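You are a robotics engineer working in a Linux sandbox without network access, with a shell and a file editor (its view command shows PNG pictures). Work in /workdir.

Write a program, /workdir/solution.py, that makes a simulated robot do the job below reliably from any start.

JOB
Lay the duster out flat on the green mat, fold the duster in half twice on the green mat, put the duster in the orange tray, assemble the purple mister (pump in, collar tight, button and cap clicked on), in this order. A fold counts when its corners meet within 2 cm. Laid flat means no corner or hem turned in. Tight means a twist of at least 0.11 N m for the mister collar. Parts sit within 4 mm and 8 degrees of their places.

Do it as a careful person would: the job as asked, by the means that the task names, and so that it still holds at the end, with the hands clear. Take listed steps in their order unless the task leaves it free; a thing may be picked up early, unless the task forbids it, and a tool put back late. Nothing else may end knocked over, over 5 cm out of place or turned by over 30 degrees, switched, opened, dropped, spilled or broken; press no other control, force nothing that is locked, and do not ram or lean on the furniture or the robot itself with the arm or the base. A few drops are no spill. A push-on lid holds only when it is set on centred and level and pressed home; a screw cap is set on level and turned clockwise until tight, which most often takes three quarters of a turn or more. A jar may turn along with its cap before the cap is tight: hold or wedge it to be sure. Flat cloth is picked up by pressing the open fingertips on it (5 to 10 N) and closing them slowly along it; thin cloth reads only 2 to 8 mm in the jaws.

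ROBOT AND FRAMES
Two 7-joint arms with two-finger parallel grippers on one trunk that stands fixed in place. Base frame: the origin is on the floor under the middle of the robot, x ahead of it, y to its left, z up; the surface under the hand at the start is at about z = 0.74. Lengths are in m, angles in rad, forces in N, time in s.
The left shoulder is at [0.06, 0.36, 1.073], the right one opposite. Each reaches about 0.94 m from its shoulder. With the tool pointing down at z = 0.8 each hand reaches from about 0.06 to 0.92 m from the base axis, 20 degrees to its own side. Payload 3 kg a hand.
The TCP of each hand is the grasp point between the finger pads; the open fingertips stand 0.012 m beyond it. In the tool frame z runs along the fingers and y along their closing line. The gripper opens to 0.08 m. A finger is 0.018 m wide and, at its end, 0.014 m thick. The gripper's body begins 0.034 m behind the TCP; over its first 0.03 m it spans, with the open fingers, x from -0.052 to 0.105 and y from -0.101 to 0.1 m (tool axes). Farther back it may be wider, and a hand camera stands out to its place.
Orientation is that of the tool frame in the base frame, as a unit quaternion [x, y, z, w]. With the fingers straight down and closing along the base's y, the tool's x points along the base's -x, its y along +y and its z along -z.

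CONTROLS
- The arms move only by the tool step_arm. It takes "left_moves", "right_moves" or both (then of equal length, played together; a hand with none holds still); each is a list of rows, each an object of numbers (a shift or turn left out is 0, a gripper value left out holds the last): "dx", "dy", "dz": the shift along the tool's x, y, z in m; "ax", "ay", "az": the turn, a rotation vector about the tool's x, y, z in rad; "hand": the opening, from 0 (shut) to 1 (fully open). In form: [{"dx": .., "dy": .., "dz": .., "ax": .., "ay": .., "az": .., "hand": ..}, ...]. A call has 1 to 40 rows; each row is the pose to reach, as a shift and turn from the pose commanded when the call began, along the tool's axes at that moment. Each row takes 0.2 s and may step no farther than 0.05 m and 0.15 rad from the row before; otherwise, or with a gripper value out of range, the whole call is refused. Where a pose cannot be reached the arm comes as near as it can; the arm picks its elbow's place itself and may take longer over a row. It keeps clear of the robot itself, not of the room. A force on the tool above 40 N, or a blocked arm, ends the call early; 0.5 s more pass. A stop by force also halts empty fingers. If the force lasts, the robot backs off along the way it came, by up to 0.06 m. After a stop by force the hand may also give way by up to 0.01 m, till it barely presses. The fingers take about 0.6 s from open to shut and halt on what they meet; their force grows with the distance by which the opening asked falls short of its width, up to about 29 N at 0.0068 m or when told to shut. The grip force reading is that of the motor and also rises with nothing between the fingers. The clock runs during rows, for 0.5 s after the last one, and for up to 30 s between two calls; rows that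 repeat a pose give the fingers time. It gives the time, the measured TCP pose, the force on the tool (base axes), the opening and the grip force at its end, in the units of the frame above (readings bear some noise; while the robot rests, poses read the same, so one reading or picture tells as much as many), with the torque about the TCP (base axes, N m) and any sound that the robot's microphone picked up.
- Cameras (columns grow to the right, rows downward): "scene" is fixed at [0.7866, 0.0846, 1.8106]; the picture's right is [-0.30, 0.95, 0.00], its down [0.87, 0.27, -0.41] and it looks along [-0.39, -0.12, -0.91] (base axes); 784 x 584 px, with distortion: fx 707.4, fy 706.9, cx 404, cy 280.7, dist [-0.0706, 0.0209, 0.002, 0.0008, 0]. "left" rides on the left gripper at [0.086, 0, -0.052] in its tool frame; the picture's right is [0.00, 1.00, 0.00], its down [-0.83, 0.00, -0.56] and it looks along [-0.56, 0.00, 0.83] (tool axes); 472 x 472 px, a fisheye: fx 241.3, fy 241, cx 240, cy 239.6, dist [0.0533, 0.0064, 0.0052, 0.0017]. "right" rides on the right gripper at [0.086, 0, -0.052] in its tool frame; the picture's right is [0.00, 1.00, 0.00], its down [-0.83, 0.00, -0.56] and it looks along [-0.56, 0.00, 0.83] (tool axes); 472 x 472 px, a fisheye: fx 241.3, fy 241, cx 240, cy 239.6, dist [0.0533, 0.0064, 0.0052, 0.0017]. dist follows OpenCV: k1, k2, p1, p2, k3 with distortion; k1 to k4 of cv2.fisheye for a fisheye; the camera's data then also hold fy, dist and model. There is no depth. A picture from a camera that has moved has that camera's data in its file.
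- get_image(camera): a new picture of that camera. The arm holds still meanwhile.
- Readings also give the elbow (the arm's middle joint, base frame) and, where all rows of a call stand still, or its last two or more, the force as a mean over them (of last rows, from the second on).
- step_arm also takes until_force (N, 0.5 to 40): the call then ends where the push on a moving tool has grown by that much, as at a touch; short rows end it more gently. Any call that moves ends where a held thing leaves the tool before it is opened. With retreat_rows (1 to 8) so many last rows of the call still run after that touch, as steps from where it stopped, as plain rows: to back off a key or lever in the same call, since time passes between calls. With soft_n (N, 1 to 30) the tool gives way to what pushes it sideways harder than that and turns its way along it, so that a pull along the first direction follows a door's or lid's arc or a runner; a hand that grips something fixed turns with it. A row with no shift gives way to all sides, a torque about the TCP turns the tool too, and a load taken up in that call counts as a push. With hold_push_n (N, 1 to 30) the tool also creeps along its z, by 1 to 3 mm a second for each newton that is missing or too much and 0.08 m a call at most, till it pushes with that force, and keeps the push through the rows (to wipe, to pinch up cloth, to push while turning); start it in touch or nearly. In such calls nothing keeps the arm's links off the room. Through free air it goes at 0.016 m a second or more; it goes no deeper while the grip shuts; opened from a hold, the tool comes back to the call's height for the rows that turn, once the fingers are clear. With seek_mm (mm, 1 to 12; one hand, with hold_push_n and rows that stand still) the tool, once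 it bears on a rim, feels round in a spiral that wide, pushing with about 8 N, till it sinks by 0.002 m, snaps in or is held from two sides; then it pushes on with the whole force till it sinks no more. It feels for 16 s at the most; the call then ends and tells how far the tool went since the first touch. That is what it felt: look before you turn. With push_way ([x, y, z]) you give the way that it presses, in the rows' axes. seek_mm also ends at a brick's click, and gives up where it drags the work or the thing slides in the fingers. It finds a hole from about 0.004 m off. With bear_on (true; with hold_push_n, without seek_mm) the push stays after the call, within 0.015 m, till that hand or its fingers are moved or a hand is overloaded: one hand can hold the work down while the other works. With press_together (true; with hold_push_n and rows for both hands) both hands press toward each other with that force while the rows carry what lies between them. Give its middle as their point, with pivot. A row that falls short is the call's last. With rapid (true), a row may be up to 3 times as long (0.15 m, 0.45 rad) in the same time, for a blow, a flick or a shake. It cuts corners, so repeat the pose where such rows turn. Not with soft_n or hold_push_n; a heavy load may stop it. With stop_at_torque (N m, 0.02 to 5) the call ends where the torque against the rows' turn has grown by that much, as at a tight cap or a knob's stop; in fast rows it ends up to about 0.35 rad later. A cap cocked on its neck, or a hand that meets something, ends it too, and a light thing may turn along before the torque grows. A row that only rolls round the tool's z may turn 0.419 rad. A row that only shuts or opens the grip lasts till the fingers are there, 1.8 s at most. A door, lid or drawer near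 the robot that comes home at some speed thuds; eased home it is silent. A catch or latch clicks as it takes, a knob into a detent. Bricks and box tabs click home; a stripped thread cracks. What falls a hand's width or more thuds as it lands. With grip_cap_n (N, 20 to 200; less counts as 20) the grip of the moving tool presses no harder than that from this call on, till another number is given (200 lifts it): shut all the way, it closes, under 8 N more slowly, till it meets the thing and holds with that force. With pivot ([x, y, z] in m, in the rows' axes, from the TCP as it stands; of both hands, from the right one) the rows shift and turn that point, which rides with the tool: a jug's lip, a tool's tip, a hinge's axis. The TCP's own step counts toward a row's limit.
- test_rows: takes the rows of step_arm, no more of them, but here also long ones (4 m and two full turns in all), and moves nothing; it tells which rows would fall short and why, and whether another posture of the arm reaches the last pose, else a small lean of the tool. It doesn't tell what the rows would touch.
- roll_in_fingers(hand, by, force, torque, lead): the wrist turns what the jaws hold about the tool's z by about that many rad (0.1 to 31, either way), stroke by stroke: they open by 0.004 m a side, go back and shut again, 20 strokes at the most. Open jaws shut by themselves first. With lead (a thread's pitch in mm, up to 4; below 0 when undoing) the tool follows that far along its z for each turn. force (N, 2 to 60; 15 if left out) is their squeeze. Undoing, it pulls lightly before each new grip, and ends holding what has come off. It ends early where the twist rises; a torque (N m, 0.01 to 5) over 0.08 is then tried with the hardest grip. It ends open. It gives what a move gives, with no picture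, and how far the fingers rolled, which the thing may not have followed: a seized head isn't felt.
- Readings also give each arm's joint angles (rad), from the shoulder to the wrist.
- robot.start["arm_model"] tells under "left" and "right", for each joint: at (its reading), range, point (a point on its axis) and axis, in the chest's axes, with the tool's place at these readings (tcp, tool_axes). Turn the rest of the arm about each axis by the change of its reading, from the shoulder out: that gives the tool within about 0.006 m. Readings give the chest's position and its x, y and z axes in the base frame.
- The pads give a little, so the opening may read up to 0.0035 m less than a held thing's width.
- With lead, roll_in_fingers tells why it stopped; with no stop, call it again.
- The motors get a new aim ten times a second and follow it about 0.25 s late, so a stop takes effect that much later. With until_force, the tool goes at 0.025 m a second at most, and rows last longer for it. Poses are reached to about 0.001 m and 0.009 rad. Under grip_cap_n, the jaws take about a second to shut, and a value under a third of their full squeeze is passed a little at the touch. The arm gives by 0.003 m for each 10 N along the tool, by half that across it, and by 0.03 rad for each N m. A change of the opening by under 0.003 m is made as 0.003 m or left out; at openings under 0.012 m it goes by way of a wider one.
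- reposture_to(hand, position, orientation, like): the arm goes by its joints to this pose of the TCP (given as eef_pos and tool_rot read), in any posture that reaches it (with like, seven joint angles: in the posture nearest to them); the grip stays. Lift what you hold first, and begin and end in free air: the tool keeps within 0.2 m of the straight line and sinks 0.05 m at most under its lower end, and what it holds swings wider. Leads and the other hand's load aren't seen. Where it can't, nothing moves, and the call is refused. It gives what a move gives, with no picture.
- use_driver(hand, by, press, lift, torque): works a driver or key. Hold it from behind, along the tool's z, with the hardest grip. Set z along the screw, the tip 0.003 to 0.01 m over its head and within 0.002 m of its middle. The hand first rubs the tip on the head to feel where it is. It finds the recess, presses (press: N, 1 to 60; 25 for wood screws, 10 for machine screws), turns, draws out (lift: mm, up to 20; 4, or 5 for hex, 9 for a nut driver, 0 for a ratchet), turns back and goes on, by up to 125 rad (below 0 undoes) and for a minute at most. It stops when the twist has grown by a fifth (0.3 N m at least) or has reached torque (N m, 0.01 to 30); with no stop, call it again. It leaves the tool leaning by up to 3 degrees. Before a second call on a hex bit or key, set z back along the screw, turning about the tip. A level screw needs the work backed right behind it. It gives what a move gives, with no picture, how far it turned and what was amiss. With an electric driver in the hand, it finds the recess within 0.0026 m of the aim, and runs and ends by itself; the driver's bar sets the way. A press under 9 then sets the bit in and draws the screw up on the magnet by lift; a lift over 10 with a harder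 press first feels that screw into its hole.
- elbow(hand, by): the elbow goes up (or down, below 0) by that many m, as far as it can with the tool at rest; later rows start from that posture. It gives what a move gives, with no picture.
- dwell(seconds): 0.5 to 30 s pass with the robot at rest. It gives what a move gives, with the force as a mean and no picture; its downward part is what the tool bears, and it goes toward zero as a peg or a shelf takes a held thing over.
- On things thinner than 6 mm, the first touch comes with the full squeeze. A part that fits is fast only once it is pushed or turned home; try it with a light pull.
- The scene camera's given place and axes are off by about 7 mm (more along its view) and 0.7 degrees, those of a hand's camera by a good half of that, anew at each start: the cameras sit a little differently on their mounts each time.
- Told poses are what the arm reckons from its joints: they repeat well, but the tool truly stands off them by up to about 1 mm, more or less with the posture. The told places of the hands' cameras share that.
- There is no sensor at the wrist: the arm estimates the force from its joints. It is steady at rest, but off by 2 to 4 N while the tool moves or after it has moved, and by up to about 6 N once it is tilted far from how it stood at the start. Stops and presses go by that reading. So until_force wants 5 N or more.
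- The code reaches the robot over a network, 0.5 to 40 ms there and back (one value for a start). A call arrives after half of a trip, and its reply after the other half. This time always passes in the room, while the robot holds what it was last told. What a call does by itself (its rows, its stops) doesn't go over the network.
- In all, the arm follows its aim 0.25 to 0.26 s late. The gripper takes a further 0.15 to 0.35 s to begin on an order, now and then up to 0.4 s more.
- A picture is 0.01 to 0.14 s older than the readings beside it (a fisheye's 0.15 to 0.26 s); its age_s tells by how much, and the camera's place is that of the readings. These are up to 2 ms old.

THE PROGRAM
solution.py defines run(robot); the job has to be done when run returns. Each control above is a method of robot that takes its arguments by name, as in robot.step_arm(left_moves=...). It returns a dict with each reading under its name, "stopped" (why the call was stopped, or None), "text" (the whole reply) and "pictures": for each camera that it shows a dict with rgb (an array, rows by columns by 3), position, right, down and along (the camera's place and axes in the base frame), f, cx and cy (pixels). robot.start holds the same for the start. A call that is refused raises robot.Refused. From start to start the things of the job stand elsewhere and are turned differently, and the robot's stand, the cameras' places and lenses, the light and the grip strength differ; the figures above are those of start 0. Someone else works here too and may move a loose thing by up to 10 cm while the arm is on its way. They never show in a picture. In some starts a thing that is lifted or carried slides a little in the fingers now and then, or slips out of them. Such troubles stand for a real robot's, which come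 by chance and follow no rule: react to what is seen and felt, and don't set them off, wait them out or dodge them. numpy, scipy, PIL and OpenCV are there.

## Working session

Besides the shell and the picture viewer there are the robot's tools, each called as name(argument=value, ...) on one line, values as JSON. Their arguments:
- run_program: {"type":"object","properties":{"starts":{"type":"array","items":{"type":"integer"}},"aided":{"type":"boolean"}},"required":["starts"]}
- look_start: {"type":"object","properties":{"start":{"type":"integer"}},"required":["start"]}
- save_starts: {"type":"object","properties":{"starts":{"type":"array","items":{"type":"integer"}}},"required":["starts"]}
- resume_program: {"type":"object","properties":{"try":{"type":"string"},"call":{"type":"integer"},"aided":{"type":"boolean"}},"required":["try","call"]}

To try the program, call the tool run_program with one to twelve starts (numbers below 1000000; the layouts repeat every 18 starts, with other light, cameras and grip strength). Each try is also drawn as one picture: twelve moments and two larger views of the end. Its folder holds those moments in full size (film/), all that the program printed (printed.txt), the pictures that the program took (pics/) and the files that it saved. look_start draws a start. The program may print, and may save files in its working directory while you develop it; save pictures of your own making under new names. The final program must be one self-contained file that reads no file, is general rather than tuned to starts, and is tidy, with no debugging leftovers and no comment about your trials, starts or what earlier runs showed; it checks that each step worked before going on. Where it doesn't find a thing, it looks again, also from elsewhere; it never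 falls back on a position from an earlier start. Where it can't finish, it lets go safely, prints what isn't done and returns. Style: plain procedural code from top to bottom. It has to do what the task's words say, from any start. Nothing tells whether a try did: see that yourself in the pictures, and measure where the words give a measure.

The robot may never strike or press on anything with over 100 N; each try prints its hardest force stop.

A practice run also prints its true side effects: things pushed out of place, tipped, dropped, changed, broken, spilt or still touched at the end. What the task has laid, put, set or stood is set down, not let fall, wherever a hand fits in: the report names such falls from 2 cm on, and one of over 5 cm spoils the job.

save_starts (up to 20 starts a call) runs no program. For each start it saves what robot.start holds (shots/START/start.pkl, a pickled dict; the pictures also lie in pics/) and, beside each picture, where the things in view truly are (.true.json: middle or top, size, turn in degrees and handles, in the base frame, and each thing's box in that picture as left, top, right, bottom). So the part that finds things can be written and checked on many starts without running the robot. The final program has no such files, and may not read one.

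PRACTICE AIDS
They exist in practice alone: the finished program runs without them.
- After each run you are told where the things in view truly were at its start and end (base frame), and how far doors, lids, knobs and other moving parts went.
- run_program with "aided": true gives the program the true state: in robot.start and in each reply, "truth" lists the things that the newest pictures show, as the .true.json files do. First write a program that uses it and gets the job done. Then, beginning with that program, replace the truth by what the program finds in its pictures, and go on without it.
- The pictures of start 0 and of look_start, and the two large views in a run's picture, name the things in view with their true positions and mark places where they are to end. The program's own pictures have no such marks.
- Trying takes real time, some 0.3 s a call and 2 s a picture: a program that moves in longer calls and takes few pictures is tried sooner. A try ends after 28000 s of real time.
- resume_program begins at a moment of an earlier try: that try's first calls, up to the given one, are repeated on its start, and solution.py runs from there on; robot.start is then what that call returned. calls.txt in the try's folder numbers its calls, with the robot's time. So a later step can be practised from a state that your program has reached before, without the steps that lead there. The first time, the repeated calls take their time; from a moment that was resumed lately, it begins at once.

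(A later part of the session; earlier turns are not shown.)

```bash
cd /workdir; for s in 36 40 42; do echo "=== $s"; awk '/^PLAN cap/{f=1} f' runs/090_start$s/log.txt | grep -E "^(PLAN|CLOSE|GRIPPED|HELD|AIM|PECK|PUSHED|ON)" | head -22 | cut -c1-190; done
```

```text
=== 36
PLAN cap right [ 0.4   -0.329  0.766  2.372 -0.07  -0.072] fit 4.88 clear 0.0124 held [ 0.01    0.      0.0045  0.995  -0.      0.0998] ready False
CLOSE cap p55 [-0.1  1.   0.1] 0.83 [-0.1 -1.3 -0.4] [-0.  -2.3 -0.4] False
GRIPPED cap p56 call 291 err(tool) [ 0.5  0.5 -0.3] seen [ 0.   0.7 -1.8  0.3 -0.6 -6.5] 0.88 true ([0.407, -0.335, 0.762], 90) bottle [0.443, -0.188] pump [0.443, -0.188, 0.83]
PLAN cap right [ 0.55  -0.005  0.762  1.937  0.187  0.072] fit 4.77 clear 0.0118 held [-0.002 -0.     0.006 -0.    -1.     0.   ] ready False
CLOSE cap p62 [ 0.2 -0.6  0.1] 0.96 [ 0.3 -1.6 -0. ] [ 0.2 -1.1 -0.2] False
GRIPPED cap p63 call 328 err(tool) [ 0.4  0.  -0.1] seen [ 1.4  0.8 -1.9  0.8  0.   0.5] 0.6 true ([0.549, -0.002, 0.757], 90) bottle [0.443, -0.188] pump [0.443, -0.188, 0.83]
PLAN cap right [ 0.551 -0.013  0.761  1.57   0.2   -0.   ] fit 4.93 clear 0.013 held [-0.01    0.      0.006  -0.9801  0.      0.1987] ready False
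CLOSE cap p69 [0.5 0.9 0.1] 0.93 [ 0.9  0.  -0.7] [ 0.4 -0.9 -0.8] False
GRIPPED cap p70 call 367 err(tool) [ 0.7  0.4 -0.2] seen [ 1.4 -0.1 -1.7 -0.1  0.2 -0.4] 0.88 true ([0.552, -0.001, 0.757], 89) bottle [0.443, -0.188] pump [0.443, -0.188, 0.83]
PLAN cap right [ 5.510e-01 -1.100e-02  7.610e-01  1.566e+00  2.000e-01 -1.000e-03] fit 4.92 clear 0.0131 held [-0.008  -0.      0.006  -0.9801  0.      0.1987] ready False
CLOSE cap p76 [-0.1 -0.1  0. ] 0.96 [-0.3 -0.7 -1. ] [-0.2 -0.6 -1. ] False
GRIPPED cap p77 call 405 err(tool) [ 0.8 -0.   0.8] seen [ 2.   0.1 -2.9  0.2  0.2  0.8] 0.84 true ([0.551, -0.001, 0.758], 90) bottle [0.443, -0.188] pump [0.443, -0.188, 0.83]
PLAN cap right [ 5.520e-01 -1.100e-02  7.610e-01  1.577e+00  2.000e-01  1.000e-03] fit 4.92 clear 0.013 held [-0.008  -0.      0.006  -0.9801 -0.      0.1987] ready False
CLOSE cap p83 [-0.   1.   0.1] 0.89 [-0.1  0.3 -1.3] [-0.1 -0.7 -1.4] False
GRIPPED cap p84 call 441 err(tool) [0.7 0.1 2.3] seen [ 1.3  0.5 -3.8 -0.   0.1 -0.2] 0.83 true ([0.552, -0.001, 0.759], 90) bottle [0.443, -0.188] pump [0.443, -0.188, 0.83]
PLAN cap right [ 5.620e-01 -1.000e-02  7.610e-01  1.576e+00  2.000e-01  1.000e-03] fit 4.92 clear 0.0131 held [-0.008  -0.      0.006  -0.9801 -0.      0.1987] ready False
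CLOSE cap p90 [-0.3  0.8  0.1] 0.94 [ 0.2 -0.4 -1. ] [ 0.5 -1.2 -1.1] False
GRIPPED cap p91 call 478 err(tool) [1.1 0.6 0.8] seen [ 2.   0.2 -2.7  0.3 -0.4  1.4] 0.84 true ([0.562, 0.0, 0.758], 89) bottle [0.443, -0.188] pump [0.443, -0.188, 0.83]
PLAN cap right [ 0.546 -0.011  0.761  1.561  0.2   -0.002] fit 4.92 clear 0.013 held [-0.008   0.      0.006  -0.9801 -0.      0.1987] ready False
CLOSE cap p97 [0.1 1.2 0.1] 0.87 [ 0.6  0.3 -1.1] [ 0.6 -0.9 -1.2] False
GRIPPED cap p98 call 516 err(tool) [ 0.3 -0.   2.1] seen [ 2.4  0.1 -4.   0.2 -1.   0.9] 0.78 true ([0.547, -0.001, 0.759], 90) bottle [0.443, -0.188] pump [0.443, -0.188, 0.83]
PLAN cap right [ 5.480e-01 -1.200e-02  7.610e-01  1.568e+00  2.000e-01 -1.000e-03] fit 4.93 clear 0.013 held [-0.01   -0.      0.006  -0.9801  0.      0.1987] ready False
=== 40
PLAN cap right [ 0.354 -0.117  0.767 -0.056 -0.006 -0.1  ] fit 4.88 clear 0.015 held [-0.004   0.      0.0045 -0.995   0.      0.0998] ready False
CLOSE cap p128 [ 1.9 -1.1  0.1] 0.95 [ 0.5 -2.1  0.6] [-1.4 -1.   0.5] False
GRIPPED cap p129 call 843 err(tool) [ 0.3 -0.2 -1.6] seen [ 1.4 -1.2 -1.6  0.3  0.7  2.2] 0.76 true ([0.36, -0.117, 0.762], 88) bottle [0.442, -0.086] pump [0.442, -0.086, 0.83]
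PLAN cap right [ 0.546  0.097  0.761  0.282  0.111 -0.384] fit 4.23 clear 0.0122 held [-0.002  -0.      0.0045 -0.2384  0.9659  0.1008] ready False
CLOSE cap p135 [ 0.5 -0.8  0.1] 0.83 [ 0.1 -2.4 -0.2] [-0.5 -1.6 -0.3] False
GRIPPED cap p136 call 882 err(tool) [ 6.1 -0.4 -1.3] seen [-2.8 -3.1 -1.5  5.4  1.2 -1.3] 0.25 true ([0.555, 0.1, 0.759], 90) bottle [0.442, -0.086] pump [0.442, -0.086, 0.83]
PLAN cap right [ 0.539  0.092  0.762  0.289  0.028 -0.096] fit 4.88 clear 0.0124 held [-0.     -0.      0.0045  0.      1.     -0.    ] ready False
CLOSE cap p142 [ 1.  -0.1  0.1] 0.91 [ 1.2 -1.5 -0.4] [ 0.3 -1.4 -0.5] False
GRIPPED cap p143 call 919 err(tool) [ 0.2 -0.3 -0.8] seen [ 1.7 -1.2 -2.1  3.1 -0.1  0.4] 0.63 true ([0.54, 0.093, 0.757], 90) bottle [0.442, -0.086] pump [0.442, -0.086, 0.83]
PLAN cap right [ 5.390e-01  9.700e-02  7.630e-01  3.145e+00  3.000e-03 -8.000e-01] fit 4.32 clear 0.0109 held [ 0.002 -0.     0.009 -0.    -1.    -0.   ] ready False
CLOSE cap p149 [-1.1  0.8  0. ] 0.85 [-1.4 -0.6 -0.2] [-0.3 -1.4 -0.2] False
GRIPPED cap p150 call 957 err(tool) [-0.7  0.7 -0.4] seen [ 2.3  0.1 -2.6 -2.5  0.1  0.6] 0.92 true ([0.547, 0.098, 0.758], 90) bottle [0.442, -0.086] pump [0.442, -0.086, 0.83]
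PLAN cap right [ 0.541  0.096  0.765  3.15   0.007 -0.8  ] fit 4.28 clear 0.0109 held [ 0.      0.      0.0105 -0.     -1.     -0.    ] ready False
CLOSE cap p156 [-1.7  1.1  0. ] 0.87 [-2.1 -0.  -0.3] [-0.4 -1.1 -0.3] False
GRIPPED cap p157 call 994 err(tool) [-1.1  0.3 -0.6] seen [ 1.9 -0.  -2.1 -0.4  0.   0.6] 0.97 true ([0.549, 0.097, 0.758], 90) bottle [0.442, -0.086] pump [0.442, -0.086, 0.83]
PLAN cap right [ 0.548  0.095  0.762  0.292  0.086 -0.287] fit 4.26 clear 0.012 held [-0.002   0.      0.0045 -0.2473  0.9659  0.0765] ready False
CLOSE cap p163 [-0.3 -0.6  0.1] 0.93 [-0.3 -2.   1.1] [-0.  -1.4  1.1] False
GRIPPED cap p164 call 1033 err(tool) [ 4.5 -0.2 -4.5] seen [-0.2 -1.7  1.2  2.   0.5 -0.4] 0.36 true ([0.557, 0.098, 0.758], 89) bottle [0.442, -0.086] pump [0.442, -0.086, 0.83]
PLAN cap right [ 0.551  0.098  0.762  3.383  0.143 -0.583] fit 4.72 clear 0.0122 held [ 0.      0.      0.0045 -0.     -1.     -0.    ] ready False
CLOSE cap p170 [-0.5  1.4  0.1] 0.84 [-1.5  0.1  0.9] [-1.  -1.4  0.8] False
GRIPPED cap p171 call 1071 err(tool) [-2.1 -0.4 -0. ] seen [ 3.9  0.1 -2.7  2.8  0.1  0.3] 0.79 true ([0.555, 0.099, 0.759], 89) bottle [0.445, -0.095] pump [0.446, -0.098, 0.832]
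PLAN cap right [ 0.546  0.096  0.763  0.243  0.072 -0.291] fit 4.2 clear 0.0118 held [-0.002   0.      0.006  -0.2473  0.9659  0.0765] ready False
=== 42
PLAN cap left [ 0.324 -0.215  0.765 -0.056 -0.028 -0.499] fit 3.46 clear 0.0118 held [-0.006 -0.     0.006 -0.     1.    -0.   ] ready False
CLOSE cap p128 [0.  1.1 0.1] 0.65 [0.4 0.5 0.1] [ 0.3 -0.5 -0. ] False
GRIPPED cap p129 call 920 err(tool) [-0.7  0.1 -0.6] seen [-1.9  1.7 -1.4  4.8 -0.2 -1.4] 0.35 true ([0.332, -0.215, 0.762], 90) bottle [0.391, -0.188] pump [0.391, -0.188, 0.83]
PLAN cap None
PLAN cap None
PLAN cap None
PLAN cap None
PLAN cap None
PLAN cap None
PLAN cap None
PLAN cap None
PLAN cap None
PLAN cap None
PLAN cap None
```

```bash
cd /workdir; wc -l src/*.py; cat src/70_mister_move.py
```

```text
   233 src/10_motion.py
    31 src/15_hand.py
   127 src/20_camera.py
   109 src/30_mat.py
   120 src/40_cloth_see.py
   669 src/50_cloth_move.py
   239 src/60_mister_see.py
   466 src/70_mister_move.py
    34 src/80_run.py
  2028 total

# ---------------------------------------------------------------- assembling the mister

# Each part's width, the stretch of its axis by which it is held, and how low along it the fingers may reach.
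HOLD = {"pump": (0.013, -0.005, 0.007, -0.004), "collar": (0.032, -0.0085, 0.008, -0.012),
        "button": (0.016, -0.0075, 0.0075, -0.0115), "cap": (0.029, -0.016, 0.016, -0.016)}
RIM = {"pump": 0.03, "collar": 0.038, "button": 0.0125, "cap": 0.0335}         # so far over its seat a part is still free
TOLERANCE = {"pump": 0.002, "collar": 0.0008, "button": 0.0006, "cap": 0.0012}  # so far aside it still goes on
SEQUENCE = ("pump", "collar", "button", "cap")
PLAY = 0.012                    # how much wider than a part the jaws open
OVER_ALL = 0.935                # nothing on the board reaches this height


def into_hand(q, part):
    return np.r_[(part[:3] - q[:3]) @ axes(q), part[3:] @ axes(q)]


def out_of_hand(q, held):
    return np.r_[q[:3] + axes(q) @ held[:3], axes(q) @ held[3:]]


def upright_pitch(held):
    """The hand's pitch at which what it holds stands upright."""
    return float(np.arctan2(held[3], -held[5]))


def under(ground, name, points):
    cells = np.clip(np.round((points[..., :2] - ground["origin"]) / ground["cell"]).astype(int), 0, len(ground["floor"]) - 1)
    return ground[name][cells[..., 0], cells[..., 1]]


def come_to_rest(shots, ground, kind, part):
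    """Refit a part that stands or lies flat, with its posture and height taken as known."""
    ways = [np.sign(part[5]) * UP, unit(part[3:] * [1, 1, 0])]
    way = max(ways, key=lambda way: way @ part[3:])
    points = part_points(kind, np.r_[part[:3], way])
    drop = (points[:, 2] - under(ground, "floor", np.array([part[:3]]))).min()
    if kind.startswith("pump") or way @ part[3:] < np.cos(0.22) or abs(drop) > 0.0045:
        return part
    part = fit_part(shots, kind, np.r_[part[:3] - drop * UP, way], (0.004, 0.004, 0.0003, 0.01 if abs(way[2]) else 0.05), (2, 1.5))[0]
    return np.r_[part[:3], way if abs(way[2]) else unit(part[3:] * [1, 1, 0])]


def footprint(ground, kind, part):
    mask = np.zeros(ground["floor"].shape, np.uint8)
    for solid in SHAPE[kind]:
        cv2.fillConvexPoly(mask, cv2.convexHull(np.round(to_cells(ground, solid_points(solid, part))).astype(np.int32)), 1)
    return mask > 0


def room_around(ground, parts, wanted):
    """For each cell of the space over the table, the distance to the nearest thing other than the wanted part."""
    top, known = ground["other"].copy(), ground["known"].copy()
    for kind, part in parts.items():
        own = footprint(ground, kind, part)
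        top[grown(own, 3) | (grown(own, 7) & (top < 0.786))] = 0.0
        if kind != wanted:
            known[own] = np.maximum(known[own], part_points(kind, part)[:, 2].max())
    for blob in patches(top > 0.0, 40):
        if (top[blob] > 0.79).sum() < 300:
            top[grown(blob, 3)] = top.max()
    levels = TABLE + ground["cell"] * np.arange(92)
    room = np.stack([cv2.distanceTransform((np.maximum(top, known) < level).astype(np.uint8), cv2.DIST_L2, 5) for level in levels], -1)
    level_with = room.copy()
    for cells in range(1, 8):
        room[..., cells:] = np.minimum(room[..., cells:], np.hypot(level_with[..., :-cells], cells))
    return (np.minimum(room, 8) - 0.5) * ground["cell"]


def clearance(ground, room, places, body, fingers):
    """How far the hand keeps from the things around with its TCP at these places; below zero where it would touch the floor."""
    found = np.ones(len(places))
    for points, margin in ((fingers[::5], 0.002), (body[::9], 0.006), (fingers, 0.002), (body[body[:, 2] < 0.13], 0.006)):
        points = places[found > 0, None] + points
        cells = np.round((points - np.r_[ground["origin"], TABLE]) / ground["cell"]).astype(int)
        distance = room[tuple(np.moveaxis(np.clip(cells, 0, np.array(room.shape) - 1), -1, 0))]
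        found[found > 0] = np.minimum(found[found > 0], np.where(points[..., 2] < under(ground, "floor", points) + margin, -1.0, distance).min(-1))
    return found


def lying_pitch(held):
    """The pitch, of those possible near the table, that brings the held part nearest to lying on its side."""
    return min(np.arange(-0.42, 0.81, 0.02), key=lambda pitch: abs(np.cos(upright_pitch(held) - pitch)))


def can_lay_down(held):
    return abs(held[4]) < 0.05 and abs(np.cos(upright_pitch(held) - lying_pitch(held))) < 0.45


def pad_contact(kind, offsets, axis, beyond=0.0):
    """How much of the part's axis lies between the pads, with its middle at these places in the hand."""
    stations = np.linspace(*HOLD[kind][1:3], 25)
    line = offsets[..., None, :] + stations[:, None] * axis
    return ((np.abs(line[..., 0]) < 0.0088) & (line[..., 2] > -0.006) & (line[..., 2] < TIP + beyond)).mean(-1) * np.ptp(stations)


def ready_to_set(kind, offsets, axis, slack=0.0):
    """Whether the part can go on the bottle as it is held: well in the pads, the right way up, and with the fingers off its seat."""
    reach = min(0.0, TIP * axis[2]) - 0.0095 * abs(axis[0]) - offsets @ axis
    fit = (reach > HOLD[kind][3] - slack) & (pad_contact(kind, offsets, axis, slack - 0.001) > 0.006 - slack)
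    return fit & (np.abs(offsets[..., 1]) < 0.002) & (abs(axis[1]) < 0.05) & (axis[2] < -0.6 + 40 * slack)


def held_width(kind, held):
    return np.ptp(part_points(kind, held)[:, 1]) if abs(held[4]) > 0.05 else HOLD[kind][0]


def jaws_for(kind, held):
    return held_width(kind, held) + PLAY + 2 * abs(held[1])


def grasp_axes(kind, part):
    """The tool's axes for the ways to take a part: by its sides or, where it lies, also askew or by its ends."""
    up = part[3:]
    side = unit(np.cross(up, UP)) if abs(up[2]) < 0.9999 else np.array([0.0, 1.0, 0.0])
    closings = [turned(up * turn) @ side for turn in np.arange(0.0, 2 * np.pi, np.pi / 24)]
    closings += [turned(UP * np.pi / 12 * i) @ side for i in range(24) if i % 12 and kind != "pump" and abs(up[2]) < 0.5]
    for closing in closings:
        for tilt in np.arange(-0.8, 0.81, 0.1) if abs(closing[2]) < 0.47 else ():
            along = turned(closing * tilt) @ unit(closing * closing[2] - UP)
            yield np.c_[np.cross(closing, along), closing, along]


def plan_grasp(ground, room, kind, part):
    """The hand and the pose to take a part best: clear of all else, well in the pads and, if that can be, ready to be set on the bottle.
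    In a tight spot the hand may stand off to one side, so that one finger sweeps the part to the other."""
    plain = np.array([[x, 0.0, z] for x in np.arange(-0.01, 0.011, 0.002) for z in np.arange(-0.003, 0.02, 0.0015)])
    ways, best = [], (-9.0, None, None)
    for matrix in grasp_axes(kind, part):
        axis = part[3:] @ matrix
        held = np.r_[0.0, 0.0, 0.0, axis]
        merits = ramp(pad_contact(kind, plain, axis), 0.0, 0.012) - 40 * np.linalg.norm(np.cross(plain - [0.0, 0.0, 0.004], axis), axis=1)
        merits -= 0.3 * np.arccos(-matrix[2, 2]) + abs(np.sin(2 * np.arcsin(np.clip(axis[1], -1, 1)))) - (part[5] < -0.5 and can_lay_down(held))
        merits[pad_contact(kind, plain, axis, 0.0) < 0.004] -= 1.0
        merits[pad_contact(kind, plain, axis, 0.0035) < 0.005] = -99.0
        ready = ready_to_set(kind, plain, axis) * (2.2 - 0.6 * abs(upright_pitch(held)))
        for hand in HANDS:
            q = pose_of(hand, part[:3], matrix)
            for aside in np.linspace(-0.5, 0.5, 5) * (FULL_OPEN - jaws_for(kind, held)) if can_reach(hand, q) else ():
                cost = 0.05 * abs(q[3] - middle_yaw(hand, q)) + (hand == "left") + (0.5 + 20 * abs(aside) if aside else -ready)
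                ways.append((merits - cost, hand, q, matrix, np.r_[0.0, aside, 0.0, axis]))
    for merits, hand, q, matrix, held in sorted(ways, key=lambda way: -way[0].max()):
        tried = merits + 4.0 > best[0]
        if tried.any():
            places = part[:3] - (plain[tried] + held[:3]) @ matrix.T
            widths = np.linspace(jaws_for(kind, held * [0, 0, 0, 1, 1, 1]), jaws_for(kind, held), 3 if held[1] else 1)
            fingers = np.concatenate([finger_points(np.zeros(6), width) for width in widths]) @ DOWN
            clear = clearance(ground, room, places, BODY @ matrix.T, fingers @ matrix.T)
            fitness = merits[tried] + np.interp(clear, [0.0, 0.0009, 0.005, 0.012], [-99.0, 0.6, 3.0, 4.0])
            q = np.r_[places[np.argmax(fitness)], q[3:]]
            if fitness.max() > best[0] and all(posture(hand, np.r_[q[:2], z, q[3:]]) is not None for z in (q[2], 0.95)):
                best = (fitness.max(), hand, q)
                note = ("PLAN", kind, hand, q.round(3), "fit", round(best[0], 2), "clear", round(float(clear[np.argmax(fitness)]), 4), "held", into_hand(q, part).round(4), "ready", ready_to_set(kind, into_hand(q, part)[:3], held[3:]))  #dev
    log(*(note if best[1] else ("PLAN", kind, None)))  #dev
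    return best[1:]


def settle(hand, q):
    """Correct the hand's pose till it reads as asked."""
    for _ in range(3):
        gap = tool(hand) - q
        if np.linalg.norm(gap[:3]) > 0.0005 or np.linalg.norm(gap[4:]) > 0.008:
            creep(hand, q, rest=1)


def make_way_for(hand):
    if hand == "left":
        travel({"right": pose([0.25, -0.72], 1.15, 0.0)}, 1.1)
    else:
        travel({"left": parking("left")})


def safe_height(kind, q, held):
    """The TCP's height at which the hand and what it holds are over everything."""
    points = np.concatenate([body_points(q), finger_points(q, 0.04), part_points(kind, out_of_hand(q, held))])
    return q[2] + OVER_ALL - points[:, 2].min()


def grips(hand, kind, held):
    return HOLD[kind][0] - 0.004 - 0.007 * abs(held[4]) < opening(hand) < held_width(kind, held) + 0.003


def has_something(hand):
    return opening(hand) > 0.0015


def release(hand, kind, held):
    set_jaws({hand: max(opening(hand), held_width(kind, held) + PLAY)})
    creep(hand, shifted(tool(hand), [0, 0, 0.05]), leaned_to_reach(hand, shifted(tool(hand), [0, 0, 0.14])), step=0.04)


def hidden(ground, shot, part):
    """Whether something known stands between the camera and the part."""
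    line = part[:3] + np.linspace(0.05, 1.0, 60)[:, None] * (viewpoint(shot)[0] - part[:3])
    return (under(ground, "known", line) > line[:, 2]).any()


def pick_up(shots, ground, parts, kind):
    """Take the part, with a last look from close by. Returns the hand and where the part is in it, or None for both."""
    part = parts[kind]
    name = "pump head" if kind == "pump" and part[2] > 0.8 else kind
    room = room_around(ground, parts, kind)
    for _ in range(3):
        hand, q = plan_grasp(ground, room, kind, part)
        if hand is None:
            return None, None
        held = into_hand(q, part)
        make_way_for(hand)
        set_jaws({hand: jaws_for(kind, held)})
        if travel({hand: shifted(q, [0, 0, 0.045])}, safe_height(kind, q, np.r_[0, 0, 0, 0, 0, 1]) + 0.04, step=0.045, rest=2):
            return None, None
        shots = shots + [picture(hand)]
        seen, share = fit_part(shots[-1:], name, part, (0.003, 0.003, 0.0004, 0.03), (7, 4, 2), (2, 1.5))
        log("CLOSE", kind, "p%d" % now["npic"], ((seen - part)[:3] * 1000).round(1), round(share, 2), error_of(kind, seen), error_of(kind, part), hidden(ground, shots[-1], part))  #dev
        if hidden(ground, shots[-1], part):
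            break
        if share < 0.35 or np.linalg.norm((seen - part)[:2]) > 0.006:
            return None, None
        part = right_way_round(shots, kind, np.r_[(seen[:2] + part[:2]) / 2, part[2:]])
        if part[3:] @ seen[3:] > 0:
            break
    q[:3] = part[:3] - axes(q) @ held[:3]
    if not creep(hand, shifted(q, [0, 0, 0.03]), shifted(q, [0, 0, 0.003]), until_force=8):
        settle(hand, q)
        held[[0, 2]] = into_hand(tool(hand), part)[[0, 2]]
        set_jaws({hand: 0.0}, grip_cap_n=20)
        if grips(hand, kind, held):
            check_held(hand, kind, held, "GRIPPED")  #dev
            return hand, held
    release(hand, kind, held)
    return None, None


def carry(hand, kind, held, goal):
    """Over everything to the goal. Tells whether the part is still in the hand there."""
    here = tool(hand)
    turning = np.linalg.norm((goal - here)[4:]) > 0.3
    height = max(safe_height(kind, here, held), safe_height(kind, goal, held)) + (0.08 if turning else 0.04)
    stop = creep(hand, raised(hand, here, height), step=0.04) or travel({hand: goal}, height, step=0.04, turn=0.14, rest=1)
    return not stop and has_something(hand)


def holding_pose(hand, held, place, pitch, yaws):
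    """The pose that holds the part's middle at this place, with the yaw that the arm takes most easily."""
    poses = []
    for yaw in yaws:
        q = pose([0.0, 0.0], 0.0, yaw, pitch)
        q = unwound(hand, shifted(q, place - axes(q) @ held[:3]))
        joints = [posture(hand, shifted(q, [0, 0, up])) for up in (0.0, 0.12)] if can_reach(hand, q) else [None]
        if all(one is not None for one in joints):
            low, high = np.array(now["arm_model"][hand]["range"]).T
            poses.append((min(np.minimum(joints[0] - low, high - joints[0]).min(), 0.6) - 0.05 * abs(q[3] - tool(hand)[3]), q))
    return max(poses, key=lambda one: one[0])[1] if poses else None


def open_place():
    if "stage" in now: return now["stage"]  #dev
    return at_mat(np.clip(0.55 - now["mat"][0], -0.1, 0.1), -0.07)


def put_on_mat(hand, kind, held):
    """Set the part down in the open: upright if the hand can do that, else on its side and with its closed end to the left."""
    held = held * [1, 0, 1, 1, 1, 1]
    pitch = np.clip(upright_pitch(held), -0.42, 0.8)
    if kind == "pump" or abs(upright_pitch(held) - pitch) > 0.15:
        pitch = lying_pitch(held) if can_lay_down(held) else np.clip(np.arcsin(axes(tool(hand))[2, 0]), -0.42, 0.8)
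    pitch = 0.0 if abs(held[4]) > 0.9 else pitch
    way = np.pi / 2 - bearing(axes(pose([0, 0], 0, 0, pitch)) @ held[3:])
    for turns in ([0.0], [-0.6, 0.6], [-1.2, 1.2], [-2.0, 2.0, np.pi]):
        q = holding_pose(hand, held, np.r_[open_place(), 0.81], pitch, way + np.array(turns))
        if q is not None:
            carry(hand, kind, held, q)
            break
    q = tool(hand)
    creep(hand, shifted(q, [0, 0, MAT_TOP - 0.001 - part_points(kind, out_of_hand(q, held))[:, 2].min()]), until_force=5)
    release(hand, kind, held)


def push(hand, force, rows=6):
    """Press straight down where the hand is. Tells whether something snapped."""
    order("step_arm", **{hand + "_moves": [{}] * rows}, hold_push_n=force, push_way=(-UP @ axes(tool(hand))).tolist())
    return "snap" in now["text"]


def look_at_held(hand, kind, held):
    """A picture, and where it shows the upright part to be."""
    shot, felt = picture(hand), out_of_hand(tool(hand), held)
    part, share = fit_part([shot], kind, felt, (0.0012, 0.0012, 0.005, 0.08 if kind == "pump" else 0.02), (10, 6, 3), (2, 1.5))
    log("HELD", kind, "p%d" % now["npic"], ((into_hand(tool(hand), part) - held) * [1000, 1000, 1000, 57, 57, 57]).round(1), round(share, 2), "err felt", in_tool(hand, kind, felt), "seen", in_tool(hand, kind, part), opening(hand))  #dev
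    keep_note(kind=kind, hand=hand, held=held, bottle=now["bottle"])  #dev
    return shot, part


def feel_home(hand, kind, q):
    """Lower the part. Where it stops short of its seat, lift it a little and try the likeliest spot that is left."""
    line = np.arange(-0.007, 0.007, 0.0001)
    spots = np.stack(np.meshgrid(line, line, indexing="ij"), -1)
    spread = 0.002 + 0.0015 * np.linalg.norm(q[4:])
    chance = (1 + (spots @ heading(q[3]) / spread) ** 2 + (spots @ heading(q[3] + np.pi / 2) / 0.0008) ** 2) ** -2.5
    height = RIM[kind]
    for _ in range(32 if kind == "button" else 12):
        best = np.argmax(ndimage.gaussian_filter(chance, TOLERANCE[kind] / 0.0002))
        aim = shifted(q, spots.reshape(-1, 2)[best])
        settle(hand, shifted(aim, [0, 0, height]))
        creep(hand, shifted(aim, [0, 0, -0.005]), step=0.003, until_force=5)
        snapped = "snap" in now["text"]
        log("PECK", kind, ((aim - q)[:2] * 1000).round(1), ((tool(hand) - q)[:3] * 1000).round(1), snapped)  #dev
        if not snapped and kind != "pump" and tool(hand)[2] < q[2] + {"collar": 0.014, "button": 0.005, "cap": 0.0055}[kind]:
            snapped = push(hand, 8 if kind == "collar" else 15)
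            log("PUSHED", kind, ((tool(hand) - q)[:3] * 1000).round(1), now[hand + "_force"], snapped)  #dev
        if snapped or (kind in ("pump", "collar") and tool(hand)[2] < q[2] + 0.004):
            return True
        if not has_something(hand) or (kind == "cap" and tool(hand)[2] > q[2] + 0.025):
            break
        chance *= 1 - 0.85 * np.exp(-(np.linalg.norm(spots - (tool(hand) - q)[:2], axis=-1) / TOLERANCE[kind]) ** 4)
        height = min(RIM[kind], tool(hand)[2] - q[2] + 0.003)
        creep(hand, np.r_[tool(hand)[:2], q[2] + height, q[3:]])
    return False


def set_on(hand, kind, held):
    """Bring the part over the bottle, aim by the hand's camera, and lower it to its seat.
    Returns whether it got there, and how it is held."""
    above = 0.135 if kind == "pump" else RIM[kind] + 0.04
    yaws = np.arange(0.0, 2 * np.pi, np.pi / 8)
    for _ in range(3):
        q = holding_pose(hand, held, seat(kind)[:3], upright_pitch(held), yaws)
        if q is None or not carry(hand, kind, held, shifted(q, [0, 0, above])):
            return False, held
        first, part = look_at_held(hand, kind, held)
        seen = into_hand(tool(hand), part)
        if np.linalg.norm((seen - held)[[0, 2]]) < 0.004 and abs(upright_pitch(seen) - upright_pitch(held)) < 0.035:
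            break
        held, yaws = np.r_[seen[0], 0.0, seen[2], unit(seen[3:] * [1, 0, 1])], [q[3]]
    creep(hand, shifted(q, [0, 0, RIM[kind]]), rest=1, until_force=6)
    if not has_something(hand) or tool(hand)[2] > q[2] + RIM[kind] + 0.012:
        return False, held
    second, part = look_at_held(hand, kind, held)
    name, z = ("bottle", BOTTLE_TOP) if kind in ("pump", "collar") else ("collar on", COLLAR_TIGHT)
    target, share = fit_part([first, second], name, np.r_[now["bottle"][:2], z, UP], (0.0015, 0.0015, 0.0006, 0.003), (8, 4, 2), (2, 1.5))
    log("AIM", kind, q.round(3), ((target - now["bottle"])[:2] * 1000).round(1), round(share, 2), error_of(name, target), "survey", error_of("bottle", now["bottle"]))  #dev
    slid = part[2] - out_of_hand(tool(hand), held)[2]
    return feel_home(hand, kind, np.r_[(tool(hand)[:3] + target[:3] - part[:3])[:2], q[2] - slid * (abs(slid) > 0.003), q[3:]]), held


def press_home(kind):
    """Shut fingertips press the button or the cap down. Tells whether it snapped on."""
    top = seat(kind)[2] + SHAPE[kind][0][-1][1] + TIP
    q = holding_pose("right", np.zeros(6), np.r_[now["bottle"][:2], top], 0.0, [0.0, 0.8, 1.6])
    if travel({"right": shifted(q, [0, 0, 0.02])}, 1.0, {"right": 0.0}, rest=3):
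        return False
    creep("right", shifted(q, [0, 0, -0.002]), step=0.003, until_force=6)
    snapped = "snap" in now["text"] or push("right", 18)
    lift(["right"])
    return snapped


def tighten():
    """Screw the collar down. The hand presses the bottle into its socket, which then holds it against more than the twist that is asked for."""
    q = unwound("right", pose(now["bottle"][:2], 0.883, 0.0))
    q[3] = middle_yaw("right", q) + 2.3
    twists = []
    for stroke in range(6):
        q[2] = max(0.8775, 0.883 - 0.0022 * stroke)
        if move("right", q, rest=1) if stroke else travel({"right": q}, 0.98, {"right": 0.05}, step=0.04, rest=1):
            return False
        settle("right", q)
        set_jaws({"right": 0.0}, grip_cap_n=200)
        readings = []
        for _ in range(6):
            order("step_arm", right_moves=[{"az": 0.26 * (i + 1)} for i in range(3)], hold_push_n=8 if stroke < 2 else 24, bear_on=True)
            readings.append(now["right_torque"][2])
        twists.append(np.mean(readings))
        log("STROKE", stroke, np.round(readings, 2), round(twists[-1], 3), tool("right")[:3].round(4))  #dev
        set_jaws({"right": 0.05})
        if stroke >= 3 and twists[-1] - np.mean(twists[:2]) > 0.13:
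            break
    lift(["right"], 0.11)
    return twists[-1] - np.mean(twists[:2]) > 0.13


def board_middle():
    return now["bottle"][:2] + [-0.04, -0.075]


def find_parts(shots, centre, kinds):
    """Where these parts are, as far as they are to be seen."""
    parts = {}
    for kind in kinds:
        for name in ("pump head", "pump") if kind == "pump" else (kind,):
            part = None if kind in parts else find_part(shots, name, centre)
            if part is not None and np.linalg.norm((part - now["bottle"])[:2]) > 0.03:
                parts[kind] = part
    return parts


def try_part(shots, centre, parts, kind):
    """One try at putting the part on. Returns where to look next, and whether the part was felt to go home."""
    ground = map_surroundings(shots, centre)
    parts = {name: come_to_rest(shots, ground, name, part) for name, part in parts.items()}
    parts.update({name: seat(name) for name in SEAT if SEQUENCE.index(name) < SEQUENCE.index(kind)})
    hand, held = pick_up(shots, ground, parts, kind)
    if hand is None:
        return centre, False
    home, held = set_on(hand, kind, held) if ready_to_set(kind, held[:3], held[3:], 0.002) else (False, held)
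    if home:
        release(hand, kind, held)
        return board_middle(), True
    if has_something(hand):
        put_on_mat(hand, kind, held)
        return open_place(), False
    lost = tool(hand)[:2]
    release(hand, kind, held)
    return lost, False


def look_round(centre):
    """A survey. Near the bottle, it also tells anew where that stands."""
    make_way_for("right")
    shots = survey(centre)
    bottle = find_part(shots, "bottle", centre) if np.linalg.norm(centre - now["bottle"][:2]) < 0.15 else None
    if bottle is not None:
        now["bottle"] = np.r_[bottle[:2], BOTTLE_TOP, UP]
    return shots


def put_on(kind, shots):
    """Find the part and put it on the bottle, beginning with these pictures of the board. Returns pictures that show it there, or None."""
    centre, home, elsewhere = board_middle(), False, []
    for _ in range(12):
        seated = np.linalg.norm(centre - board_middle()) < 0.02 and on_bottle(shots, kind) is not None
        if seated and (home or kind in ("pump", "collar")):
            return shots
        parts = {} if seated else find_parts(shots, centre, SEQUENCE[SEQUENCE.index(kind):])
        if kind == "pump" and kind in parts and "holder" not in now:
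            now["holder"] = (parts[kind][:3] - 0.036 * parts[kind][3:] - now["bottle"][:3])[:2]
        if seated:
            home = press_home(kind)
        elif kind not in parts and home:
            return shots
        elif kind not in parts:
            elsewhere = elsewhere or [board_middle(), open_place(), board_middle() + [0.2, 0.0], board_middle() + [0.05, -0.2], at_mat(0.0, 0.12)]
            centre = elsewhere.pop(0)
        elif np.linalg.norm(parts[kind][:2] - centre) > 0.16:
            centre = parts[kind][:2]
        else:
            (centre, home), elsewhere = try_part(shots, centre, parts, kind), []
        shots = look_round(centre)
    return None


def assemble_mister():
    """Returns what isn't done, or None."""
    shots = look_round(board_middle())
    for kind in SEQUENCE:
        shots = put_on(kind, shots)
        if shots is None:
            return "the mister's " + kind + " is not on"
        for tries_left in (1, 0) if kind == "collar" else ():
            twisted, shots = tighten(), look_round(board_middle())
            collar = on_bottle(shots, kind)
            if twisted and collar is not None and collar[2] < COLLAR_TIGHT + 0.004:
                break
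            if not tries_left:
                return "the mister's collar is not tight"
    return None
```

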